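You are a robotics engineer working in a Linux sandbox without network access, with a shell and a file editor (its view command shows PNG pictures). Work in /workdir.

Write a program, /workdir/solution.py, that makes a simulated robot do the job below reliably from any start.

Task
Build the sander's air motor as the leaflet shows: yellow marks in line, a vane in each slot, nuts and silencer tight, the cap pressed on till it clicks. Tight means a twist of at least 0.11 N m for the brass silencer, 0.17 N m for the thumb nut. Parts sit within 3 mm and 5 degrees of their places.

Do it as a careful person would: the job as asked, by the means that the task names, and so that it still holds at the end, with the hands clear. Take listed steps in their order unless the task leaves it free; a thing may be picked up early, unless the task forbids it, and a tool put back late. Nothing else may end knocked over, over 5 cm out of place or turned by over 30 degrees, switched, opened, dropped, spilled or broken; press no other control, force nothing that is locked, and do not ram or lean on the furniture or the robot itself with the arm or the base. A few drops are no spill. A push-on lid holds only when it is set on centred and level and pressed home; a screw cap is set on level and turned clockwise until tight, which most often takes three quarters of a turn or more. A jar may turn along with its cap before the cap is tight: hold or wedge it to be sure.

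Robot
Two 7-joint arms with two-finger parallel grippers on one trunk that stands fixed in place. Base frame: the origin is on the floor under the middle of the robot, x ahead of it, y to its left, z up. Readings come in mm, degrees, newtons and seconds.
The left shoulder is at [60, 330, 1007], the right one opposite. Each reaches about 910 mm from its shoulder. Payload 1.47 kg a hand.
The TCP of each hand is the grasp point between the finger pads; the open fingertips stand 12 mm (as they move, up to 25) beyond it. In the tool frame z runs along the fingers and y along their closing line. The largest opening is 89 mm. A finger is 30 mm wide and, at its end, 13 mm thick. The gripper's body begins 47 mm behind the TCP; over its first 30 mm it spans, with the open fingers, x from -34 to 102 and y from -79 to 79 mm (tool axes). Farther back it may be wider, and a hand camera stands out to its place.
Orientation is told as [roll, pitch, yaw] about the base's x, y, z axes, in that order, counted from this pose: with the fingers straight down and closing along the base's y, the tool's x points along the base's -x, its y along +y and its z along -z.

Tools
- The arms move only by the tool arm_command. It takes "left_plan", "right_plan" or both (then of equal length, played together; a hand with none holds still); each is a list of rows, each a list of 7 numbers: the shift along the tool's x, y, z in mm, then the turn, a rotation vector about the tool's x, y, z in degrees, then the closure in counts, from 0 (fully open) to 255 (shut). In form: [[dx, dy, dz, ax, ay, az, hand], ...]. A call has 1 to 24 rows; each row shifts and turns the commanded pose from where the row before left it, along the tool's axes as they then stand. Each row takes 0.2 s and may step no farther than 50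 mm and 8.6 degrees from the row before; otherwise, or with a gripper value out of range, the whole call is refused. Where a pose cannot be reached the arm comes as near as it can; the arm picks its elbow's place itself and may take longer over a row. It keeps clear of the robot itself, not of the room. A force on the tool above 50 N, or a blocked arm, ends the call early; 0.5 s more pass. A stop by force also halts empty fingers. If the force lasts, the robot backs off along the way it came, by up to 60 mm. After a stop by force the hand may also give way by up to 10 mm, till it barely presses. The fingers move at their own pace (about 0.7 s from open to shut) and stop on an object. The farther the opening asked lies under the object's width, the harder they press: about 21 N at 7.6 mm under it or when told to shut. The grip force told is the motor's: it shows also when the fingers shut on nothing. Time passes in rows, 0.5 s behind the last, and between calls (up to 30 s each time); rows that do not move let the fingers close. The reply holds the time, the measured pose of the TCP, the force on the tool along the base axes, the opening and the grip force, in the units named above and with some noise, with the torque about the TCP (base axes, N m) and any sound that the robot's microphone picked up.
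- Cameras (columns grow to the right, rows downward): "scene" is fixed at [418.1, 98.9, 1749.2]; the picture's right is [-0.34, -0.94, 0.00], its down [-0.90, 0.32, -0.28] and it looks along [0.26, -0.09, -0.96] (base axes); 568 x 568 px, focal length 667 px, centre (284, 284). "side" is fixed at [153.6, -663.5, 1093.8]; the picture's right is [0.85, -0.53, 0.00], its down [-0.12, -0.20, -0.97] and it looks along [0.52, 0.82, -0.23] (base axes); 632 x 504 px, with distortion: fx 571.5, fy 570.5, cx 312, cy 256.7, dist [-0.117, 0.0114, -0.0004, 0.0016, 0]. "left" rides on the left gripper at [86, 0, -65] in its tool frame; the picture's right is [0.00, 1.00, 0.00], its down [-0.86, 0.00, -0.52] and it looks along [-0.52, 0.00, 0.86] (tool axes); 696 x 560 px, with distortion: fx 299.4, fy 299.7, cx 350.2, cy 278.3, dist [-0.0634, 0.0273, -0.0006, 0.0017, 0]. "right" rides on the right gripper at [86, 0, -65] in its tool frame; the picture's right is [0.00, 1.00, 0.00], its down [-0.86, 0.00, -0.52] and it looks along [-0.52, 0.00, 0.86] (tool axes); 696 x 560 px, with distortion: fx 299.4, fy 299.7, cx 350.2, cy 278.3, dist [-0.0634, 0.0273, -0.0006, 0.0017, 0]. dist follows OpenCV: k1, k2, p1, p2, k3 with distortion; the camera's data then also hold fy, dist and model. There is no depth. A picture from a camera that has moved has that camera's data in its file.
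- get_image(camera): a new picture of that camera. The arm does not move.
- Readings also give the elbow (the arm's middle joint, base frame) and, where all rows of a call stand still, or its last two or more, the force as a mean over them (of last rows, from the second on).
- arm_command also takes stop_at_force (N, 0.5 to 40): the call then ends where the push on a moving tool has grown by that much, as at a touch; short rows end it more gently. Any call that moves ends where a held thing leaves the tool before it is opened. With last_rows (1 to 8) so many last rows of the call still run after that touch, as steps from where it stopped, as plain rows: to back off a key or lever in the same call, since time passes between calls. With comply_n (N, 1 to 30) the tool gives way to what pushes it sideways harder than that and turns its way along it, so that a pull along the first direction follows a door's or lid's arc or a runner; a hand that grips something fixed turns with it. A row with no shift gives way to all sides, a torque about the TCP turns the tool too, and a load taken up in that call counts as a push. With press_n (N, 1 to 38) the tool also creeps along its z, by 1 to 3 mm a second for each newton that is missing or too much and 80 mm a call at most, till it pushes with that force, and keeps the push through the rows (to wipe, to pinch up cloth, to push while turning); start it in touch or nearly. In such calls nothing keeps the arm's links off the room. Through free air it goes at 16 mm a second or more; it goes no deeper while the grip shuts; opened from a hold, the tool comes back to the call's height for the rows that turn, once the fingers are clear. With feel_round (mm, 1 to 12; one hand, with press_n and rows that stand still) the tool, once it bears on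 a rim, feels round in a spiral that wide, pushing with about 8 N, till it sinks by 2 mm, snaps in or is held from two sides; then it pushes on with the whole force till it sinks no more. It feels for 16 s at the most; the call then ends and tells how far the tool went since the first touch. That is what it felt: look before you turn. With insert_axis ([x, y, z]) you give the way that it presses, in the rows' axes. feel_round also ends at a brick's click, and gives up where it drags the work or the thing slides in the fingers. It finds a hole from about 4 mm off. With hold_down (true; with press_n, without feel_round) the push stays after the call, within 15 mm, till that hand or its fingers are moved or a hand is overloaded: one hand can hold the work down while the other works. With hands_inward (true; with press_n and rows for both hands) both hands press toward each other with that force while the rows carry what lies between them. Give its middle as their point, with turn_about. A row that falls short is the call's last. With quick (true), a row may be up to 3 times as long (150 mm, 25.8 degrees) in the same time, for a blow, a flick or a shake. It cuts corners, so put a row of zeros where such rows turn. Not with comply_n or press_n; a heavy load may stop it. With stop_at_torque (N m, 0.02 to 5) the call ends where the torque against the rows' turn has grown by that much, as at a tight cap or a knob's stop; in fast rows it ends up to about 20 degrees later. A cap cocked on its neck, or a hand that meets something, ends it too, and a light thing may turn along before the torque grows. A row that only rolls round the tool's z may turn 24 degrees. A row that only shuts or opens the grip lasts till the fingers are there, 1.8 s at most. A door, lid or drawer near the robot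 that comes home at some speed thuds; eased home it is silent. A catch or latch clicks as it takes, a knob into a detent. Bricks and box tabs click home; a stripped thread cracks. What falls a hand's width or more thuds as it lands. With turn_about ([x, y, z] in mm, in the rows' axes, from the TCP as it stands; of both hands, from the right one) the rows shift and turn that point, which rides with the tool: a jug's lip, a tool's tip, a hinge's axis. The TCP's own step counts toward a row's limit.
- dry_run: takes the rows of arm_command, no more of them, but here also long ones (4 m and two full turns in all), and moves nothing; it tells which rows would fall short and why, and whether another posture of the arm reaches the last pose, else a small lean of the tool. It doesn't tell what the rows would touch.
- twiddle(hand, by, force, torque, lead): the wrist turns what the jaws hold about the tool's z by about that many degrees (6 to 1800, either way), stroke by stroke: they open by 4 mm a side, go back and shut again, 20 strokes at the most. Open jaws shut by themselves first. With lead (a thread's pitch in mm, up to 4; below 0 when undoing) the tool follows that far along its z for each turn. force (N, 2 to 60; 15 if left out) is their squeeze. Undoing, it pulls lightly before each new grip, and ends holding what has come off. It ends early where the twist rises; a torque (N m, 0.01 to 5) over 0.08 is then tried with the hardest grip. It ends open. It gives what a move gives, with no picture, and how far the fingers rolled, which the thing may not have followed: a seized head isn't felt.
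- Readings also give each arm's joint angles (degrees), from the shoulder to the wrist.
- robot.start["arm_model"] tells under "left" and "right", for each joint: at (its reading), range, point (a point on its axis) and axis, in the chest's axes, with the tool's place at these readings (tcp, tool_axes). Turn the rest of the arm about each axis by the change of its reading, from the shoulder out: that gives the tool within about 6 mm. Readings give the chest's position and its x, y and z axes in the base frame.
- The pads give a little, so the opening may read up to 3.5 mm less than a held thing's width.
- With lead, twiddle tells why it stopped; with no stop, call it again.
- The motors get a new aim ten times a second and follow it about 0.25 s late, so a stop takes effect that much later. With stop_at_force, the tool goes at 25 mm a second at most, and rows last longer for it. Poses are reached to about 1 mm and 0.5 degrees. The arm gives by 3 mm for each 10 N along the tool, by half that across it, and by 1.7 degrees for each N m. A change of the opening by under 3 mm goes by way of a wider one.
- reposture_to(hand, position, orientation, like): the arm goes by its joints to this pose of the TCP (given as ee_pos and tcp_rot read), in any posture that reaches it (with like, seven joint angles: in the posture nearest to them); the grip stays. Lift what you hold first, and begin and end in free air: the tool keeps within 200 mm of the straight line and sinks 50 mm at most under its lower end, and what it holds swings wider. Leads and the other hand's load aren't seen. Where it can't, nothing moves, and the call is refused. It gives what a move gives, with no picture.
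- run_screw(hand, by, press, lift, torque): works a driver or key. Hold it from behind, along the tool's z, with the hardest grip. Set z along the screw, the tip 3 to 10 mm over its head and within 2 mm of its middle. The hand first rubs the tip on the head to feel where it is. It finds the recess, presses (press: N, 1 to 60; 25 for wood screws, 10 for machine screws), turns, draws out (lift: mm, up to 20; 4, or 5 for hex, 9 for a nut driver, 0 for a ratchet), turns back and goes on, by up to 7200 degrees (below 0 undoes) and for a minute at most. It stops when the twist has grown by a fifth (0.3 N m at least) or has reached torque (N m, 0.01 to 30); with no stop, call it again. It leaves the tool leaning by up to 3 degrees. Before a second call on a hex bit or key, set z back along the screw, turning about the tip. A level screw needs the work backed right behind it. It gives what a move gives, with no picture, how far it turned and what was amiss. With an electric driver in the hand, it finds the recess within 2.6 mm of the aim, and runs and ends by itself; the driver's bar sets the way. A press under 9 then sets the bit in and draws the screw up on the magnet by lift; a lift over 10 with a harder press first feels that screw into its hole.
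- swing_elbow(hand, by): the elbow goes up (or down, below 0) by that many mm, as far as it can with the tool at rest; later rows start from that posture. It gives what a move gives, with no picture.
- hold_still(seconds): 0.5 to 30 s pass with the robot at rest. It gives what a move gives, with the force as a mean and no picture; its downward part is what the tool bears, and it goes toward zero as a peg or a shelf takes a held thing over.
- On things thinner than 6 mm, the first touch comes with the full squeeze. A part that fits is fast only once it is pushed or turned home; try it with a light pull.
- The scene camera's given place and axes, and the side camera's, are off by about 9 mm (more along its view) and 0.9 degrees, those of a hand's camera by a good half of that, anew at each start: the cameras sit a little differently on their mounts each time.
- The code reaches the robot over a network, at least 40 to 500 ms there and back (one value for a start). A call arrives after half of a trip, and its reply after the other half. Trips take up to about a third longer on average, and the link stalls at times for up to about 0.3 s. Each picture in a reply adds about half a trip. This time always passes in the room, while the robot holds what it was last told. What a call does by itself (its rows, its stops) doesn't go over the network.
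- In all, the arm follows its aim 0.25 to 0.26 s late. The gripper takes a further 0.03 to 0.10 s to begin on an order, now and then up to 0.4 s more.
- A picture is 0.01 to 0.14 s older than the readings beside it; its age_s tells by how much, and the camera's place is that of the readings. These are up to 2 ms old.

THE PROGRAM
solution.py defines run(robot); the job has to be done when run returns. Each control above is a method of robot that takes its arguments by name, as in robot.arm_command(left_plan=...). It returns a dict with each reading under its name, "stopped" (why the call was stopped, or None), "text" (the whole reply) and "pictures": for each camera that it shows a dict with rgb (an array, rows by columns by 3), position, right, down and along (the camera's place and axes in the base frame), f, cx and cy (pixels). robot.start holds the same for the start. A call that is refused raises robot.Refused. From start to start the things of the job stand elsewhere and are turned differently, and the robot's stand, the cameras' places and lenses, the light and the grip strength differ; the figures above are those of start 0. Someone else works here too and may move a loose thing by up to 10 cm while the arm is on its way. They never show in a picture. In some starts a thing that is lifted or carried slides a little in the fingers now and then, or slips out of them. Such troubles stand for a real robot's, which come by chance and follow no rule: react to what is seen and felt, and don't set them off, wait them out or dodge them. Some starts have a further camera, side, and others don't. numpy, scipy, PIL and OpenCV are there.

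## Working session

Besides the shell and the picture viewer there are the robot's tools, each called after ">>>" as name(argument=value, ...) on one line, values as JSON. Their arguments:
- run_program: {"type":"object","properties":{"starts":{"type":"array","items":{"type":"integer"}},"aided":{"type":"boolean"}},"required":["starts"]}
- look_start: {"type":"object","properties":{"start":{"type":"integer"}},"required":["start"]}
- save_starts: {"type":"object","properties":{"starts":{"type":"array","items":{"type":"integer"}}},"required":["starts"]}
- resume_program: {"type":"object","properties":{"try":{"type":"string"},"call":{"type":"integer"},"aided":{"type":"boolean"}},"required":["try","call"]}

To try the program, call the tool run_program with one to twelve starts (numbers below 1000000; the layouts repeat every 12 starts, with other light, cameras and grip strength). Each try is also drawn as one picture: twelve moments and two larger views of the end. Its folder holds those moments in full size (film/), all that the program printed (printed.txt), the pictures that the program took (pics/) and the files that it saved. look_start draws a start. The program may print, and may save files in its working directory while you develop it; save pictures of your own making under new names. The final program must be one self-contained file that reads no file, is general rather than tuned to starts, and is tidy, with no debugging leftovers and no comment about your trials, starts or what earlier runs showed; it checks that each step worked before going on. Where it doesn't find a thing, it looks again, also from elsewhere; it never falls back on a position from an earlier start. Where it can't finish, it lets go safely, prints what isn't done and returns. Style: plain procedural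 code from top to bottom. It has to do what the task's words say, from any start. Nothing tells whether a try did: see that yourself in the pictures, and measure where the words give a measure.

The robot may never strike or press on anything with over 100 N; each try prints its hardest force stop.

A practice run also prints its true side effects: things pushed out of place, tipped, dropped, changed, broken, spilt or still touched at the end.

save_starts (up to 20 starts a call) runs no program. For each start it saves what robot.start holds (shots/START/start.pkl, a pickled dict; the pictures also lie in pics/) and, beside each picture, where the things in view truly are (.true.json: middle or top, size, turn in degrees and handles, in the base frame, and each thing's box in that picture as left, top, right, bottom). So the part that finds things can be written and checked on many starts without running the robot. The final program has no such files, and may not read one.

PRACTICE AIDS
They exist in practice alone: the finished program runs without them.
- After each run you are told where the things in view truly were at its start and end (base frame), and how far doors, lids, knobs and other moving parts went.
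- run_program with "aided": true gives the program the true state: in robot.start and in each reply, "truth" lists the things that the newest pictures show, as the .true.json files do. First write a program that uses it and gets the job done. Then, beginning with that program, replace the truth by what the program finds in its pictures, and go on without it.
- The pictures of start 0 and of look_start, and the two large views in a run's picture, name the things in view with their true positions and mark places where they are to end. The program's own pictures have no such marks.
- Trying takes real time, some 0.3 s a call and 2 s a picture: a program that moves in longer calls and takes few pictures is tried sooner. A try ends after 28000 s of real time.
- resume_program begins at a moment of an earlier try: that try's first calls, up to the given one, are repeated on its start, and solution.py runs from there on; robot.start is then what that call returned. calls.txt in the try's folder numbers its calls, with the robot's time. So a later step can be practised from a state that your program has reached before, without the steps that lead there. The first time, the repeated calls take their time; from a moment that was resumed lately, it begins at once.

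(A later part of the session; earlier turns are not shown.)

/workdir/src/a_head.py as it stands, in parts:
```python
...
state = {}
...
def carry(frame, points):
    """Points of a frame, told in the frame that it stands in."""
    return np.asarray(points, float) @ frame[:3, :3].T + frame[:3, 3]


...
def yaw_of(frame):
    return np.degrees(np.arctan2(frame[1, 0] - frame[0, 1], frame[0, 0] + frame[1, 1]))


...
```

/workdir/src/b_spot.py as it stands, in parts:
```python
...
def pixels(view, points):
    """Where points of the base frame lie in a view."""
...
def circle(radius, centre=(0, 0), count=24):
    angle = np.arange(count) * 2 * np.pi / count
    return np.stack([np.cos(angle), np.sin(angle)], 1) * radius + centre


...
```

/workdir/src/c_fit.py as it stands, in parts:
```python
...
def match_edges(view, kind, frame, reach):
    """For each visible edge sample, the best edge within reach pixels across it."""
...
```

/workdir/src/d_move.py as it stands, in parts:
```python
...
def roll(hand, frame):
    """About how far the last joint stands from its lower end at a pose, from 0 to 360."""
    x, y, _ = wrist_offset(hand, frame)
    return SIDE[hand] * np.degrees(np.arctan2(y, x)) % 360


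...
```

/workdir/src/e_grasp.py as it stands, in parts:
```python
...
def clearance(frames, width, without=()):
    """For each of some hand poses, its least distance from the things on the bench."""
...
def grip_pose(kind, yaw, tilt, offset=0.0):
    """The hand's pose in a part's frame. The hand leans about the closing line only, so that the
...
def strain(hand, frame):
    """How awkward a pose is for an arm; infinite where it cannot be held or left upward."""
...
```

>>> resume_program(try="006_start0", call=23)

```text
start 0: the program crashed; ended at 126 s after 54 calls; force stops 0; side effects: none; picture: runs/007_start0/film.png
truly, at the start (base frame, mm): ball bearing middle [556.0, 184.0, 745.0], turned -111.0 degrees; ball bearing middle [570.0, 269.0, 745.0], turned -127.0 degrees; slotted rotor middle [847.0, 190.0, 784.0], turned -95.0 degrees; motor cylinder middle [684.0, 273.0, 756.0], turned -123.0 degrees; rotor vane middle [545.0, -54.0, 764.0], turned 12.0 degrees; rotor vane middle [553.0, -91.0, 764.0], turned 12.0 degrees; rotor vane middle [561.0, -128.0, 764.0], turned 12.0 degrees; rotor vane middle [569.0, -165.0, 764.0], turned 12.0 degrees; rotor vane middle [577.0, -203.0, 764.0], turned 12.0 degrees; end plate middle [675.0, -140.0, 748.0], turned -101.0 degrees; thumb nut middle [824.0, -53.0, 749.0], turned -101.0 degrees; thumb nut middle [780.0, -192.0, 749.0], turned -123.0 degrees; dust cap middle [724.0, -268.0, 747.0], turned -59.0 degrees; brass silencer middle [842.0, 131.0, 786.0], turned -95.0 degrees; vane block middle [561.0, -128.0, 750.0], turned -78.0 degrees
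truly, at the end (base frame, mm): ball bearing middle [680.0, 60.0, 773.0], turned -109.0 degrees; ball bearing middle [570.0, 269.0, 745.0], turned -127.0 degrees; slotted rotor middle [680.0, 60.0, 790.0], turned -144.0 degrees; motor cylinder middle [684.0, 273.0, 756.0], turned -123.0 degrees; rotor vane middle [545.0, -54.0, 764.0], turned 12.0 degrees; rotor vane middle [553.0, -91.0, 764.0], turned 12.0 degrees; rotor vane middle [561.0, -128.0, 764.0], turned 12.0 degrees; rotor vane middle [569.0, -165.0, 764.0], turned 12.0 degrees; rotor vane middle [577.0, -203.0, 764.0], turned 12.0 degrees; end plate middle [675.0, -140.0, 748.0], turned -101.0 degrees; thumb nut middle [824.0, -53.0, 749.0], turned -101.0 degrees; thumb nut middle [780.0, -192.0, 749.0], turned -123.0 degrees; dust cap middle [724.0, -268.0, 747.0], turned -59.0 degrees; brass silencer middle [842.0, 130.0, 786.0], turned -94.0 degrees; rotor block middle [844.0, 164.0, 756.0], turned -94.0 degrees; vane block middle [561.0, -128.0, 750.0], turned -78.0 degrees
.6]
vane 3 [ 565.8 -128.4  748. ] [ 0.   0.  13.6]
vane 4 [ 574.81 -165.63  748.  ] [ 0.   0.  13.6]
vane 5 [ 583.81 -202.85  748.  ] [ 0.   0.  13.6]
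plate [ 677.75 -137.1   740.  ] [  0.    0.  -10.8]
nut 1 [823.5  -49.33 740.  ] [0. 0. 0.]
nut 2 [ 782.   -187.07  740.  ] [0. 0. 0.]
cap [ 727.25 -260.25  740.  ] [0. 0. 0.]
SAVED survey call 25 sim 57.2 real 71
bearing 1 seen 1.00 [554.74 183.7  740.  ] [-0.  0.  0.]
cost 6.5285714285714675 tilt 5.452800364784004e-05 roll 31.47402105187439 38.63721441486627
held0 [ 0.31  0.03 29.4 ] [  23.49 -178.42    0.47]
 at grasp 0.97 [ 0.47  0.34 -0.5 ] [-0.14  0.46 -0.02]
 lifted 0.97 [ 0.22  0.21 -0.23] [-0.13  0.48 -0.01]
 hover 1.00 [ 0.28  0.24 -0.3 ] [-0.16  0.49 -0.01]
 before [ 0.49  0.14 11.11] [-0.    0.   -0.06]
 after None [-0.11  0.55  6.41] [-0.    0.   -0.16]
 touch 0.10740939696461282 stopped in row 9 (left hand): the force on the tool changed by as much as was asked; the commanded pose now lies on the row's line, as far along as the tool got
 pressed 0.10740939696461282 [-5.7  4.6 15.2]
bearing 1.00 [ 0.2   0.15 -0.  ] [-0. -0.  0.]
SAVED bearing call 53 sim 94.7 real 145
rotor seen 0.72 [846.44 189.89 750.  ] [-0.   -0.   49.91]
cost 20.02536148580358 tilt 25.000008098567676 roll 180.01169826785676 135.58973852669297
held0 [-21.34   0.32  53.93] [-142.6    82.18  -31.61]
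 at grasp 0.74 [ 0.01 -0.34 -0.9 ] [ 0.37  0.47 -0.15]
 lifted 0.75 [ 0.53 -0.89 -0.57] [-0.11  0.03 -0.3 ]
 hover 0.87 [ 0.96 -1.16 -0.1 ] [-0.17 -0.3  -0.35]
SAVED rotorhover call 68 sim 115.6 real 178
 before [ 0.03 -0.04 23.7 ] [-0.05  0.29  0.12]
 after None [-0.2 -0.1  0.2] [-0.    0.21  0.07]
rotor 0.91 [ 0.07 -0.76 -0.  ] [ 0.    0.   -0.32]
SAVED rotor call 77 sim 125.7 real 201
Traceback (most recent call last):
  File "solution.py", line 969, in run
    held, target = pick('left', 'cylinder', [H], (0, 180, -10, 10, 170, 190))
                   ~~~~^^^^^^^^^^^^^^^^^^^^^^^^^^^^^^^^^^^^^^^^^^^^^^^^^^^^^^
  File "solution.py", line 888, in pick
    travel(hand, raised(state['things'][name] @ grip, 45), min(89, width + 30))
                        ~~~~~~~~~~~~~~~~~~~~~~^~~~~~
ValueError: matmul: Input operand 1 does not have enough dimensions (has 0, gufunc core with signature (n?,k),(k,m?)->(n?,m?) requires 1)
```

```bash
cd /workdir && export OMP_NUM_THREADS=1; cat > dev/off.py <<'EOF'
import glob,pickle,sys,time
exec(''.join(open(f).read() for f in sorted(glob.glob('/workdir/src/[a-y]_*.py'))))
np.set_printoptions(precision=2, suppress=True, linewidth=200)
def load(path): state.update(pickle.load(open(path,'rb'))[0])
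def view(path):
    v=pickle.load(open(path,'rb')); v['image']=v['rgb']*v['gains']; return v
def crop(v,c,half,out=400,gamma=.7,kinds=()):
    u,w=pixels(v,np.array(c,float)); h=half*v['f']/np.linalg.norm(np.array(c)-v['eye'][:3,3]); s=out/(2*h)
    M=np.array([[-s,0,out/2+s*u],[0,-s,out/2+s*w]])
    im=cv2.warpAffine(v['rgb'],M,(out,out),flags=cv2.INTER_CUBIC)[...,::-1]; im=(255*(im/255.)**gamma).astype('u1').copy()
    for kind,T in kinds:
        m=match_edges(v,kind,T,1.5); P=pixels(v,carry(T,m[0]))
        for p,q,ok in zip(P,m[1],m[3]):
            cv2.circle(im,tuple((M@[*p,1]*16).astype(int)),16,(0,255,0) if ok and np.linalg.norm(p-q)<.8 else (255,0,255),-1,cv2.LINE_AA,4)
    return im
def pads(v): return carry(v['tool'],(0,0,25))
def tile(ims,n,path='/workdir/view/a.png'):
    ims=list(ims)
    while len(ims)%n: ims.append(np.zeros_like(ims[0]))
    cv2.imwrite(path,np.vstack([np.hstack(ims[i:i+n]) for i in range(0,len(ims),n)]))
EOF
cat > /tmp/t.py <<'EOF'
exec(open('dev/off.py').read())
load('runs/007_start0/state_rotor.pkl')
P=state['things']['cylinder']; H=state['housing']['left']; print(P[:3,3],yaw_of(P))
for yaw in (0,180):
    g=grip_pose('cylinder',yaw,0); print(strain('left',P@g),strain('left',H@g),roll('left',P@g),clearance([P@g],73,['cylinder']),clearance([H@g],67,['cylinder']))
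EOF
python3 /tmp/t.py; sed -n 1,200p runs/007_start0/trace.txt | cut -c1-170 | sed -n 8,28p
```

```text
[680.75 270.75 740.  ] -33.75
0.5106930500078647 1.9088356755401206 331.7023101666929 [25.82] [-1.5]
0.0 0.0 151.70231016669288 [25.82] [-1.5]
35 77.0 arm_com l 14  [680.7, 59.1, 812.9] [-0.3, 0.0, 15.0] F [-0.2, -0.2, -0.3] T [-0.02, 0.02, 0.0] w 31.8 20.8 J7 -126.5 
37 78.0 arm_com l 1  [679.6, 59.5, 808.5] [-0.3, 0.0, 15.0] F [0.3, -0.1, -1.1] T [0.02, -0.03, 0.03] w 31.8 20.8 J7 -126.3 
38 78.7 arm_com l 1  [680.2, 60.4, 809.8] [-0.3, -0.1, 15.0] F [-0.4, -0.2, -0.4] T [0.02, -0.01, 0.01] w 31.8 20.8 J7 -126.4 
39 79.5 arm_com l 1  [678.6, 59.6, 808.5] [-0.3, -0.1, 15.0] F [-0.5, 0.2, 0.1] T [-0.04, 0.03, 0.0] w 31.8 20.8 J7 -126.2 
40 80.2 arm_com l 1  [678.6, 59.6, 808.5] [-0.3, 0.0, 15.0] F [1.1, 0.0, -0.3] T [-0.03, -0.02, 0.01] w 31.8 21.3 J7 -126.2 
41 81.0 arm_com l 1  [679.4, 59.5, 809.2] [-0.3, 0.0, 15.0] F [-0.6, 0.7, 0.2] T [0.0, -0.02, 0.0] w 31.8 21.3 J7 -126.3 
42 81.8 arm_com l 1  [679.4, 60.6, 808.4] [-0.3, 0.0, 15.0] F [0.1, -0.1, -1.0] T [-0.03, 0.01, 0.02] w 31.8 21.3 J7 -126.3 
43 82.5 arm_com l 1  [679.9, 60.1, 808.2] [-0.3, 0.0, 15.0] F [-0.3, -0.1, -0.4] T [0.03, 0.02, -0.01] w 31.8 20.9 J7 -126.4 
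44 84.0 arm_com l 4 {'stop_at_force': 5} [679.3, 60.5, 803.5] [-0.3, 0.0, 14.9] F [-0.9, -1.6, -0.9] T [-0.02, 0.02, 0.02] w 31.8 21.2 J7 -126.3 
45 85.0 arm_com l 1  [679.6, 60.9, 803.7] [-0.3, 0.0, 15.4] F [-0.2, -0.2, -0.5] T [-0.03, -0.03, -0.03] w 40.7 0.1 J7 -125.9 
46 86.2 arm_com l 3  [679.2, 59.4, 833.3] [-0.4, 0.0, 15.4] F [0.0, -0.1, -0.2] T [0.0, -0.01, 0.0] w 40.7 0.0 J7 -126.4 
48 87.5 arm_com l 1  [679.3, 59.8, 827.3] [0.3, 0.1, 15.4] F [0.4, -0.2, 0.1] T [-0.02, -0.03, -0.01] w 0.1 13.5 J7 -126.4 
49 88.3 arm_com l 1  [679.4, 59.4, 810.7] [0.3, 0.1, 15.4] F [-0.3, 0.8, -0.2] T [0.02, -0.01, -0.03] w 0.1 13.7 J7 -126.0 
50 90.8 arm_com l 9 {'stop_at_force': 4} [679.8, 59.6, 802.3] [0.1, 0.1, 15.4] F [0.1, -0.6, 0.4] T [-0.02, -0.04, -0.01] w 0.1 13.5 J7 -126.0 stopped in row 9 (left hand
51 93.4 arm_com l 10 {'press_n': 15} [679.9, 59.5, 802.3] [-0.1, -0.2, 15.4] F [-5.7, 4.6, 15.2] T [0.07, 0.22, -0.03] w 0.1 15.2 J7 -125.9 
52 94.7 arm_com l 4  [678.6, 61.5, 825.6] [0.2, 0.2, 15.4] F [-0.6, -0.4, 0.2] T [0.0, 0.02, -0.04] w 0.1 14.3 J7 -126.5 
54 100.4 arm_com l 24  [832.7, 186.8, 889.8] [-2.9, 23.4, 169.5] F [0.6, 0.3, 0.2] T [0.02, -0.05, -0.02] w 70.4 0.0 J7 7.0 
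55 101.7 arm_com l 3  [840.5, 192.2, 853.5] [0.1, 25.1, 177.5] F [0.1, 0.4, 0.0] T [0.0, -0.01, 0.0] w 70.4 0.1 J7 14.2 
57 103.5 arm_com l 2  [842.8, 190.0, 852.8] [0.0, 25.0, 169.9] F [-0.8, -0.3, 1.1] T [0.02, 0.02, 0.02] w 70.4 0.1 J7 5.0 
58 105.0 arm_com l 2  [842.7, 189.4, 827.3] [0.0, 25.0, 170.0] F [-0.4, 0.4, 0.6] T [0.02, 0.04, 0.01] w 54.3 0.0 J7 5.2 
59 106.3 arm_com l 4 {'stop_at_force': 6} [842.9, 190.2, 808.3] [0.0, 25.0, 169.9] F [-0.1, 0.0, 0.3] T [0.02, 0.01, 0.0] w 54.3 0.1 J7 5.2 
```

```bash
cd /workdir && export OMP_NUM_THREADS=1; cat >> /tmp/t.py <<'EOF'
for n in state['things']: print(n, state['things'][n][:3,3], clearance([H@g],67,[k for k in state['things'] if k!=n]))
print(H, state['things']['housing'])
EOF
python3 /tmp/t.py | tail -24 | head -16
```

```text
0.0 0.0 151.70231016669288 [25.82] [-1.5]
housing [679.15  59.75 777.69] [-1.5]
bearing 2 [567.5  264.75 740.  ] [30.]
rotor block [842.25 166.38 740.  ] [30.]
silencer [840.84 132.4  765.  ] [30.]
cylinder [680.75 270.75 740.  ] [30.]
vane block [ 565.8 -128.4  740. ] [30.]
vane 1 [547.79 -53.95 748.  ] [30.]
vane 2 [556.79 -91.17 748.  ] [30.]
vane 3 [ 565.8 -128.4  748. ] [30.]
vane 4 [ 574.81 -165.63  748.  ] [30.]
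vane 5 [ 583.81 -202.85  748.  ] [30.]
plate [ 677.75 -137.1   740.  ] [30.]
nut 1 [823.5  -49.33 740.  ] [30.]
nut 2 [ 782.   -187.07  740.  ] [30.]
cap [ 727.25 -260.25  740.  ] [30.]
```

```bash
cd /workdir; ls; ls src dev runs; wc -l src/*.py
```

```text
__pycache__
dev
pics
runs
shots
solution.py
src
start0
view
dev:
Hleft.pkl
Hright.pkl
build.sh
e1.py
e2.py
e3.py
fit0.py
fix0.pkl
fix1.pkl
lib0.py
mont.py
off.py
ortho.py
t1.py
t2.py
t3.py
t4.py
t5.py
t6.py
vis.py
wrap.py

runs:
002_start3
003_start0
004_start0
005_start0
006_start0
007_start0

src:
a_head.py
b_spot.py
c_fit.py
d_move.py
e_grasp.py
   81 src/a_head.py
  161 src/b_spot.py
  225 src/c_fit.py
  244 src/d_move.py
  142 src/e_grasp.py
  853 total
```

```bash
cd /workdir; cat src/a_head.py src/b_spot.py
```

```text
"""Builds the sander's air motor: bearing, rotor, cylinder, five vanes, end plate,
bearing, two thumb nuts, dust cap and silencer, in the leaflet's order.

Lengths are in mm, angles in degrees, forces in N. A pose is a 4 x 4 matrix. A part's
own frame has its origin in the middle of its foot and z up.
"""
import cv2
import numpy as np
from scipy.spatial.transform import Rotation

HANDS = ("left", "right")
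OTHER = {"left": "right", "right": "left"}
SIDE = {"left": 1, "right": -1}

# The housing's frame lies in its top face, on the motor's axis; the yellow mark is at -x.
BENCH_Z = 740.0
HOUSING_HEIGHT = 38.0
STUD_Y = (45.0, -45.0)
STUD_TOP = 51.0
PORT_Y = -93.8
VANE_PITCH = 38.3
VANE_RADIUS = 13.7

# What the program knows about the robot and the room; filled in as it goes.
state = {}


class Trouble(Exception):
    """A step could not be done."""


# ---------------------------------------------------------------- poses

def pose(place=(0, 0, 0), turn=(0, 0, 0)):
    """The pose with this origin and this rotation vector."""
    result = np.eye(4)
    result[:3, :3] = Rotation.from_rotvec(turn, degrees=True).as_matrix()
    result[:3, 3] = place
    return result


def upright(place, yaw=0.0):
    return pose(place, (0, 0, yaw))


def raised(frame, height):
    return pose((0, 0, height)) @ frame


def inverse(frame):
    return np.linalg.inv(frame)


def carry(frame, points):
    """Points of a frame, told in the frame that it stands in."""
    return np.asarray(points, float) @ frame[:3, :3].T + frame[:3, 3]


def turn_of(frame):
    return Rotation.from_matrix(frame[:3, :3]).as_rotvec(degrees=True)


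def yaw_of(frame):
    return np.degrees(np.arctan2(frame[1, 0] - frame[0, 1], frame[0, 0] + frame[1, 1]))


def tilt_of(frame):
    return np.degrees(np.arccos(np.clip(frame[2, 2], -1, 1)))


def gap(a, b):
    """The distance between two poses, seen from above."""
    return np.linalg.norm(a[:2, 3] - b[:2, 3])


def wrap(angle, period=360.0):
    return (angle + period / 2) % period - period / 2


FINGERS_DOWN = pose(turn=(0, 180, 0))


# ---------------------------------------------------------------- pictures

def camera_pose(picture):
    result = np.eye(4)
    result[:3] = np.transpose([picture[key] for key in ("right", "down", "along", "position")])
    result[:3, :3] = Rotation.from_matrix(result[:3, :3]).as_matrix()
    return result


def pixels(view, points):
    """Where points of the base frame lie in a view."""
    local = (points - view["eye"][:3, 3]) @ view["eye"][:3, :3]
    depth = np.maximum(local[..., 2], 1.0)
    x, y = np.clip(local[..., 0] / depth, -2, 2), np.clip(local[..., 1] / depth, -2, 2)
    k1, k2, p1, p2, k3 = view.get("dist", np.zeros(5))
    r = x * x + y * y
    scale = 1 + r * (k1 + r * (k2 + r * k3))
    u = x * scale + 2 * p1 * x * y + p2 * (r + 2 * x * x)
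    v = y * scale + 2 * p2 * x * y + p1 * (r + 2 * y * y)
    return np.stack([view["f"] * u + view["cx"], view.get("fy", view["f"]) * v + view["cy"]], -1)


def colours(view, places, method=cv2.INTER_LINEAR):
    """A view's colours at a two-dimensional array of pixel places."""
    return cv2.remap(view["image"], places.astype(np.float32), None, method)


def from_above(view, xs, ys, z):
    """The level plane at height z as a view shows it; rows run along x, columns along y."""
    x, y = np.meshgrid(xs, ys, indexing="ij")
    return colours(view, pixels(view, np.stack([x, y, np.full_like(x, z)], -1)))


def white_balance(view):
    """Channel gains that give the bench mat, which fills most of a view, its true green."""
    found = from_above(view, np.arange(500, 850, 5.0), np.arange(-350, 350, 5.0), BENCH_Z).reshape(-1, 3)
    found = found[found.sum(1) > 120]
    return (np.array([102, 120, 106.5]) / np.median(found, 0)).astype(np.float32)


def ramp(value, zero, one):
    return np.clip((value - zero) / (one - zero), 0, 1)


def materials(image):
    """How much each pixel looks like each material, from 0 to 1."""
    level = np.log(np.maximum(image, 0) + 6)
    red, blue = level[..., 0] - level[..., 1], level[..., 2] - level[..., 1]
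    light = level.mean(-1) - np.log(115.0)
    seen = ramp(light, -2.4, -1.8)
    grey = ramp(np.hypot(red, blue + 0.01), 0.14, 0.07)
    return {
        "mat": ramp(np.hypot(red + 0.16, blue + 0.11), 0.14, 0.07) * ramp(light, -1.2, -0.8),
        "grey": grey * ramp(light, -0.9, -0.5),
        "white": grey * ramp(light, -0.2, 0.1),
        "dark": ramp(light, -0.15, -0.5) * ramp(np.hypot(red, blue), 0.5, 0.3) * ramp(light, -2.9, -2.7),
        "red": ramp(red, 0.5, 0.75) * ramp(blue, -0.45, -0.3) * seen,
        "reddish": ramp(red, 0.02, 0.2) * ramp(red + 0.8 * blue, -0.02, 0.1) * seen,
        "brown": ramp(red, 0.08, 0.25) * ramp(blue, 0.02, -0.08) * seen,
        "brass": ramp(blue, -0.25, -0.45) * ramp(red, 0.7, 0.5) * ramp(red, -0.05, 0.05) * seen,
        "blue": ramp(blue, 0.2, 0.4) * seen,
    }


# ---------------------------------------------------------------- finding things by colour

def circle(radius, centre=(0, 0), count=24):
    angle = np.arange(count) * 2 * np.pi / count
    return np.stack([np.cos(angle), np.sin(angle)], 1) * radius + centre


def disc(radius, centre=(0, 0)):
    return np.vstack([circle(radius, centre, 12), circle(radius / 2, centre, 6)])


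def box(half_x, half_y, centre=(0, 0), count=10):
    s = np.linspace(-1, 1, count)
    one = np.ones(count)
    sides = [(s, one), (s, -one), (one, s), (-one, s)]
    return np.vstack([np.stack(side, 1) for side in sides]) * (half_x, half_y) + centre


def flange(grow=0.0):
    """Points and outward normals round the outline of the cylinder and the end plate."""
    slope = np.degrees(np.arcsin((29.35 - 9.85) / 45))
    points, normals = [], []
    for angle, share in [(7, 0), (19, 0), (45, 1), (75, 1)] + [(slope, s) for s in np.arange(0.08, 1, 0.14)]:
        normal = np.array([np.cos(np.radians(angle)), np.sin(np.radians(angle))])
        point = normal * (29.35 - 19.5 * share + grow) + (0, 45 * share)
        for mirror in ((1, 1), (-1, 1), (1, -1), (-1, -1)):
            points.append(point * mirror)
            normals.append(normal * mirror)
    return np.array(points), np.array(normals)


def pattern(kind):
    """A thing seen from above: its height, its period in yaw and its patches of material."""
    if kind == "bearing":
        return 10, 0, [("reddish", circle(11)), ("mat", circle(22)), ("not red", disc(4))]
    if kind == "cap":
        return 13, 0, [("red", disc(19)), ("mat", circle(29))]
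    if kind == "nut":
        return 15, 0, [("brass", disc(9)[:12]), ("mat", circle(19))]
    if kind == "cylinder":
        return 32, 360, [("blue", flange(-3)[0]), ("not blue", flange(7)[0]),
                         ("marked", disc(2, (-25.5, 0)))]
    if kind == "plate":
        return 10, 180, [("grey", flange(-3)[0]), ("mat", flange(6)[0])]
    if kind == "housing":
        return HOUSING_HEIGHT, 360, [("dark", box(29, 81, (0, -26))), ("not dark", box(42, 96, (0, -26))),
                                     ("marked", disc(2, (-32, 0)))]
    if kind == "vane block":
        return 20, 180, [("white", box(19, 95, count=20)), ("mat", box(31, 107, count=20))]
    return 32, 360, [("grey", box(27, 55)), ("not white", box(40, 68)), ("brass", disc(7, (0, -34)))]


def spot(view, kind, near=None, within=600.0, count=1):
    """The best matches for a thing in a view, as (score, pose), the best one first."""
    height, period, patches = pattern(kind)
    step, rim = 1.5, 90
    low, high = np.array([440.0, -480.0]), np.array([1000.0, 480.0])
    if near is not None:
        low, high = near[:2, 3] - within, near[:2, 3] + within
    xs, ys = (np.arange(a - rim * step, b + rim * step, step) for a, b in zip(low, high))
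    maps = materials(from_above(view, xs, ys, state["bench"] + height))
    maps["marked"] = 0.3 + 0.7 * maps["brass"]
    layers = [1 - maps[name[4:]] if name.startswith("not ") else maps[name] for name, _ in patches]
    layers = [cv2.GaussianBlur(layer, (0, 0), 0.7).ravel() for layer in layers]

    def best_of(rows, columns, yaws):
        scores = np.ones((len(rows), len(yaws)))
        for index, yaw in enumerate(yaws):
            live = np.arange(len(rows))
            for layer, (_, points) in zip(layers, patches):
                cells = np.rint(points @ upright((0, 0, 0), yaw)[:2, :2].T / step).astype(int)
                places = (rows * len(ys) + columns)[live, None] + cells @ (len(ys), 1)
                scores[live, index] *= layer[places].mean(1)
                live = live[scores[live, index] > 0.25]
        return scores.max(1), yaws[scores.argmax(1)]

    stride = 3 if period else 1
    rows, columns = (a.ravel() for a in np.mgrid[rim:len(xs) - rim:stride, rim:len(ys) - rim:stride])
    promise = cv2.blur(layers[0].reshape(len(xs), -1), (25, 25))[rows, columns] + 1e-6
    keep = promise >= min(0.05, promise.max())
    rows, columns = rows[keep], columns[keep]
    scores, yaws = best_of(rows, columns, np.arange(0, max(period, 1), 7.5))
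    scores[scores <= 0.25] = 0
    found = []
    for _ in range(count):
        at = scores.argmax()
        near_rows, near_columns = (a.ravel() for a in np.mgrid[-4:5, -4:5])
        near_rows = np.clip(near_rows + rows[at], rim, len(xs) - rim - 1)
        near_columns = np.clip(near_columns + columns[at], rim, len(ys) - rim - 1)
        fine, fine_yaws = best_of(near_rows, near_columns, yaws[at] + np.arange(-9, 10, 1.5) * (period > 0))
        top = fine >= 0.97 * fine.max()
        place = (xs[near_rows[top]].mean(), ys[near_columns[top]].mean(), state["bench"])
        found.append((fine.max() * (scores[at] > 0), upright(place, wrap(fine_yaws[top].mean(), period or 1))))
        scores[np.hypot(rows - rows[at], columns - columns[at]) * step < 24] = 0
    return sorted(found, key=lambda match: -match[0])
```

```bash
cd /workdir; cat src/c_fit.py
```

```text
# ---------------------------------------------------------------- measuring things by their edges

# An edge sample is a row of twelve numbers: its place, its direction, the way out of the
# thing, and the colour weights that are higher inside than outside (zeros: any contrast).
DARK, BRIGHT, ANY = (-0.33, -0.33, -0.33), (0.33, 0.33, 0.33), (0, 0, 0)
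RED, NOT_RED, BRASS = (1, -0.7, -0.3), (-1, 0.7, 0.3), (0.9, 0.1, -1)
BLUE, NOT_GREEN = (-0.4, -0.6, 1), (1.2, -1.4, 0.5)


def samples(places, along, out, colour):
    return np.hstack([np.broadcast_to(part, np.shape(places)) for part in (places, along, out, colour)])


def rim(points, normals, z, colour, eye=None, low=None):
    """A level edge. With an eye, the side facing it is left out or, with low, drawn at that height."""
    edges = samples(np.c_[points, np.full(len(points), z)], np.c_[normals[:, ::-1] * (-1, 1), 0 * points[:, 0]],
                    np.c_[normals, 0 * points[:, 0]], colour)
    if eye is None:
        return edges
    facing = ((eye[:2] - points) * normals).sum(1) > 0
    if low is None:
        return edges[~facing]
    edges[facing, 2] = low
    return edges


def ring(radius, z, colour, centre=(0, 0), count=32, eye=None, low=None):
    return rim(circle(radius, centre, count), circle(1, count=count), z, colour, eye, low)


def oblong(half, z, colour, centre=(0, 0), corner=0.0, counts=(4, 4), eye=None, low=None):
    points, normals = [], []
    for axis in (0, 1):
        for sign in (1, -1):
            normal = sign * np.eye(2)[axis]
            for s in np.linspace(-1, 1, counts[axis]):
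                points.append(normal * half + abs(normal[::-1]) * s * (half[1 - axis] - corner) + centre)
                normals.append(normal)
    return rim(np.array(points), np.array(normals), z, colour, eye, low)


def flanks(bottom, top, colour, eye, count=7):
    """The two outlines of a cone between two (radius, height) pairs."""
    slope = (top[0] - bottom[0]) / (top[1] - bottom[1])
    cosine = (bottom[0] + slope * (eye[2] - bottom[1])) / np.linalg.norm(eye[:2])
    edges = [np.zeros((0, 12))]
    for sign in (1, -1) if abs(cosine) < 0.55 else ():
        angle = np.arctan2(eye[1], eye[0]) + sign * np.arccos(cosine)
        out = np.array([np.cos(angle), np.sin(angle), 0])
        a, b = (out * radius + (0, 0, z) for radius, z in (bottom, top))
        edges.append(samples(np.linspace(a, b, count), (b - a) / np.linalg.norm(b - a), out, colour))
    return np.vstack(edges)


def moved(frame, edges):
    turn = frame[:3, :3].T
    return np.hstack([carry(frame, edges[:, :3]), edges[:, 3:6] @ turn, edges[:, 6:9] @ turn, edges[:, 9:]])


def sight_at(edges, eye, z):
    """Where the lines of sight to edge samples cross the height z."""
    share = (z - edges[:, 2:3]) / (eye[2] - edges[:, 2:3])
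    return edges[:, :2] + (eye[:2] - edges[:, :2]) * share


def outline(kind, eye):
    """The edges of a thing that show from an eye, both in the thing's frame."""
    if kind == "housing":
        base = [oblong((49.35, 107.2), -27.3, BRIGHT, (0, -26), 8, (20, 10), eye, -29.2)]
        base += [ring(2.0, -23.2, DARK, (x, y - 26), 8) for x in (-40.9, 40.9) for y in (-99, 99)]
        base = np.vstack(base)
        base = base[(abs(sight_at(base, eye, 0) - (0, -26)) > (35.5, 87.5)).any(1)]
        parts = [base, oblong((33.8, 85.8), 0, DARK, (0, -26), 12, (24, 12), eye),
                 ring(6.2, 0.2, DARK, (0, PORT_Y), 12),
                 oblong((2.2, 4.2), 0.7, BRASS, (-32, 0), 1, (4, 2), eye)]
    elif kind == "bearing":
        parts = [ring(13.05, 9.9, RED, count=40), ring(9.05, 9.9, NOT_RED)]
    elif kind == "rotor":
        slot = oblong((6.3, 2.3), 53.3, DARK, (13.65, 0), 1.3, (2, 5))[2:]
        slots = np.vstack([moved(upright((0, 0, 0), 72 * k), slot) for k in range(5)])
        shaft = [np.linalg.norm(sight_at(slots, eye, z), axis=1) for z in (57, 62, 68)]
        parts = [slots[np.min(shaft, 0) > 7], ring(19.95, 53.2, ANY, eye=eye, low=22.3),
                 flanks((19.95, 26), (19.95, 50), ANY, eye)]
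    elif kind == "cylinder":
        parts = [rim(*flange(), 31.8, BLUE, eye, 1.0), ring(24.1, 31.9, DARK, (2.7, 0)),
                 oblong((2.9, 4.05), 32.1, BRASS, (-25.3, 0), 1, (3, 3), eye)]
        parts += [ring(4.2, 31.9, DARK, (0, y), 12) for y in STUD_Y]
    elif kind == "plate":
        parts = [rim(*flange(), 10.0, ANY, eye, 0.8), ring(16.7, 14.0, DARK, count=24, eye=eye)]
        parts += [ring(3.2, 10.0, DARK, (0, y), 12) for y in STUD_Y]
    elif kind == "nut":
        parts = [ring(12.0, 17.5, BRASS, eye=eye, low=7.0), ring(3.65, 18.0, DARK, count=12),
                 flanks((12.2, 8), (12.2, 16), BRASS, eye, 5)]
    elif kind == "cap":
        parts = [ring(22.3, 12.8, RED, count=48, eye=eye, low=1.2), flanks((22.4, 2), (22.4, 11), RED, eye, 4)]
    elif kind == "silencer":
        foot = ring(11.1, 7.5, BRASS, count=24)
        parts = [ring(6.5, 40.6, BRASS, count=20, eye=eye), flanks((8.7, 27), (6.7, 39), BRASS, eye),
                 foot[((eye - foot[:, :3]) * foot[:, 6:9]).sum(1) > 0], flanks((11.3, 9), (11.3, 16), BRASS, eye, 4)]
    else:
        corners = np.array([(5.8, 1.6), (-5.8, 1.6), (-5.8, -1.6), (5.8, -1.6)])
        across = np.array([eye[1], -eye[0]]) / np.linalg.norm(eye[:2])
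        parts = [oblong((5.8, 1.6), 31.2, RED, (0, 0), 0.7, (2, 6), eye)]
        for sign in (1, -1):
            corner = corners[(corners @ across * sign).argmax()]
            parts.append(samples(np.linspace([*corner, 14], [*corner, 29], 8), (0, 0, 1), [*across * sign, 0], RED))
    return np.vstack(parts)


def fingertip(opening):
    """How far the fingertips stand beyond the TCP."""
    return np.interp(opening, (0, 8, 19, 33, 47, 61, 75, 89), (24.5, 24.7, 25.3, 24.8, 23.4, 21.0, 17.0, 12.4))


def in_sight(view, points):
    """Which points lie in a view's picture and are not hidden by that hand."""
    places = pixels(view, points)
    shown = ((places > 5) & (places < np.array(view["image"].shape[1::-1]) - 6)).all(1)
    if "tool" in view:
        to_tool = inverse(view["tool"])
        eye, local = carry(to_tool, view["eye"][:3, 3]), carry(to_tool, points)
        x, y, z = np.moveaxis(eye + (local - eye) * np.linspace(0.3, 1, 30)[:, None, None], -1, 0)
        fingers = (abs(x) < 16) & (abs(abs(y) - view["opening"] / 2 - 9) < 10) & (z < fingertip(view["opening"]) + 1)
        shown &= ~(fingers | (abs(x) < 36) & (z < -45)).any(0)
    return shown


def seen_edges(view, kind, frame):
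    """A thing's visible edges in its own frame, with their places and outward normals in the picture."""
    edges = outline(kind, carry(inverse(frame), view["eye"][:3, 3]))
    edges = edges[in_sight(view, carry(frame, edges[:, :3]))]
    at = moved(frame, edges)
    places = pixels(view, at[:, :3])
    normals = (pixels(view, at[:, :3] + 0.05 * at[:, 3:6]) - places)[:, ::-1] * (1, -1)
    normals *= np.sign((normals * (pixels(view, at[:, :3] + 0.05 * at[:, 6:9]) - places)).sum(1))[:, None]
    return edges, places, normals / (np.linalg.norm(normals, axis=1)[:, None] + 1e-12)


def contrast(inside, outside, weights):
    """The step in colour across edge samples, as a share of the brightness there."""
    step = inside - outside
    size = np.where(weights.any(-1), (step * weights).sum(-1), 0.45 * np.linalg.norm(step, axis=-1))
    return size / (np.maximum(inside, outside).mean(-1) + 40)


def search(view, kind, frame, guesses):
    """Of several poses near a frame, the one whose edges show best."""
    edges, _, normals = seen_edges(view, kind, frame)
    if len(edges) < 8:
        return frame
    soft = dict(view, image=cv2.GaussianBlur(view["image"], (0, 0), 1.0))
    guesses = np.array(guesses)
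    places = pixels(view, edges[:, :3] @ guesses[:, :3, :3].transpose(0, 2, 1) + guesses[:, None, :3, 3])
    steps = contrast(colours(soft, places - 1.8 * normals), colours(soft, places + 1.8 * normals), edges[:, 9:])
    return guesses[np.tanh(steps / 0.15).sum(1).argmax()]


def match_edges(view, kind, frame, reach):
    """For each visible edge sample, the best edge within reach pixels across it."""
    edges, places, normals = seen_edges(view, kind, frame)
    if not len(edges):
        return edges[:, :3], places, normals, np.zeros(0, bool)
    offsets = np.arange(-reach - 1, reach + 1.01, 0.25)
    line = places[:, None] + offsets[:, None] * normals[:, None]
    sideways = (normals[:, ::-1] * (1, -1))[:, None]
    profile = sum(colours(view, line + s * sideways, cv2.INTER_CUBIC) for s in (-1, 0, 1)) / 3
    level = profile.mean((1, 2))[:, None] + 40
    steps = profile[:, :-6] - profile[:, 6:]
    weights = edges[:, None, 9:]
    steps = np.where(weights.any(-1), (steps * weights).sum(-1), 0.45 * np.linalg.norm(steps, axis=-1)) / level
    offsets = offsets[3:-3]
    best = np.clip((steps * np.exp(-0.5 * (offsets / reach) ** 2)).argmax(1), 1, len(offsets) - 2)
    every = np.arange(len(best))
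    for _ in range(4):
        best = np.clip(best + np.argmax([steps[every, best + k] for k in (-1, 0, 1)], 0) - 1, 1, len(offsets) - 2)
    before, peak, after = (steps[every, best + k] for k in (-1, 0, 1))
    shift = offsets[best] + 0.25 * np.clip((before - after) / (2 * (before - 2 * peak + after) - 1e-9), -1, 1)
    return edges[:, :3], places + normals * shift[:, None], normals, (peak >= np.maximum(before, after)) & (peak > 0.02)


def misfit(view, frame, matches):
    points, places, normals, good = matches
    return ((pixels(view, carry(frame, points)) - places) * normals).sum(1)[good]


def robust_step(errors_at, values, spread, scale):
    """One outlier-proof Gauss-Newton step; the values are held toward zero by their spread."""
    errors = errors_at(values)
    slopes = np.transpose([(errors_at(values + 1e-3 * unit) - errors) * 1e3 for unit in np.eye(len(values))])
    pull = 1 / np.asarray(spread, float) ** 2
    step = np.zeros(len(values))
    for _ in range(8):
        weighted = slopes.T / (1 + ((errors + slopes @ step) / scale) ** 2)
        step = -np.linalg.solve(weighted @ slopes + np.diag(pull), weighted @ errors + pull * values)
    return values + step


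def fit(view, kind, frame, spread, about=None, start=None, reaches=(5, 3, 2, 1.5)):
    """Refines a thing's pose on its edges. Spread tells how far it may shift along and turn about
    the axes of `about`. Gives the pose and the share of its edges that were found there."""
    about = frame if about is None else about
    rest = inverse(about) @ frame
    change = np.eye(4) if start is None else inverse(about) @ start @ inverse(rest)
    values = np.r_[change[:3, 3], turn_of(change)]

    def placed(v):
        return about @ pose(v[:3], v[3:]) @ rest

    for reach in reaches:
        matches = match_edges(view, kind, placed(values), reach)
        if matches[3].sum() < 8:
            return frame, 0.0
        values = robust_step(lambda v: misfit(view, placed(v), matches), values, spread, max(0.4, reach / 4))
    return placed(values), (abs(misfit(view, placed(values), matches)) < 0.8).sum() / len(matches[3])


def shifts(frame, reach, step, yaws=(0,)):
    """Poses round a frame in the level plane."""
    spun = [frame @ upright((0, 0, 0), yaw) for yaw in yaws]
    grid = np.arange(-reach, reach + step / 2, step)
    guesses = np.repeat(np.array(spun)[None], len(grid) ** 2, 0)
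    guesses[..., :2, 3] += np.array([(x, y) for x in grid for y in grid])[:, None]
    return guesses.reshape(-1, 4, 4)
```

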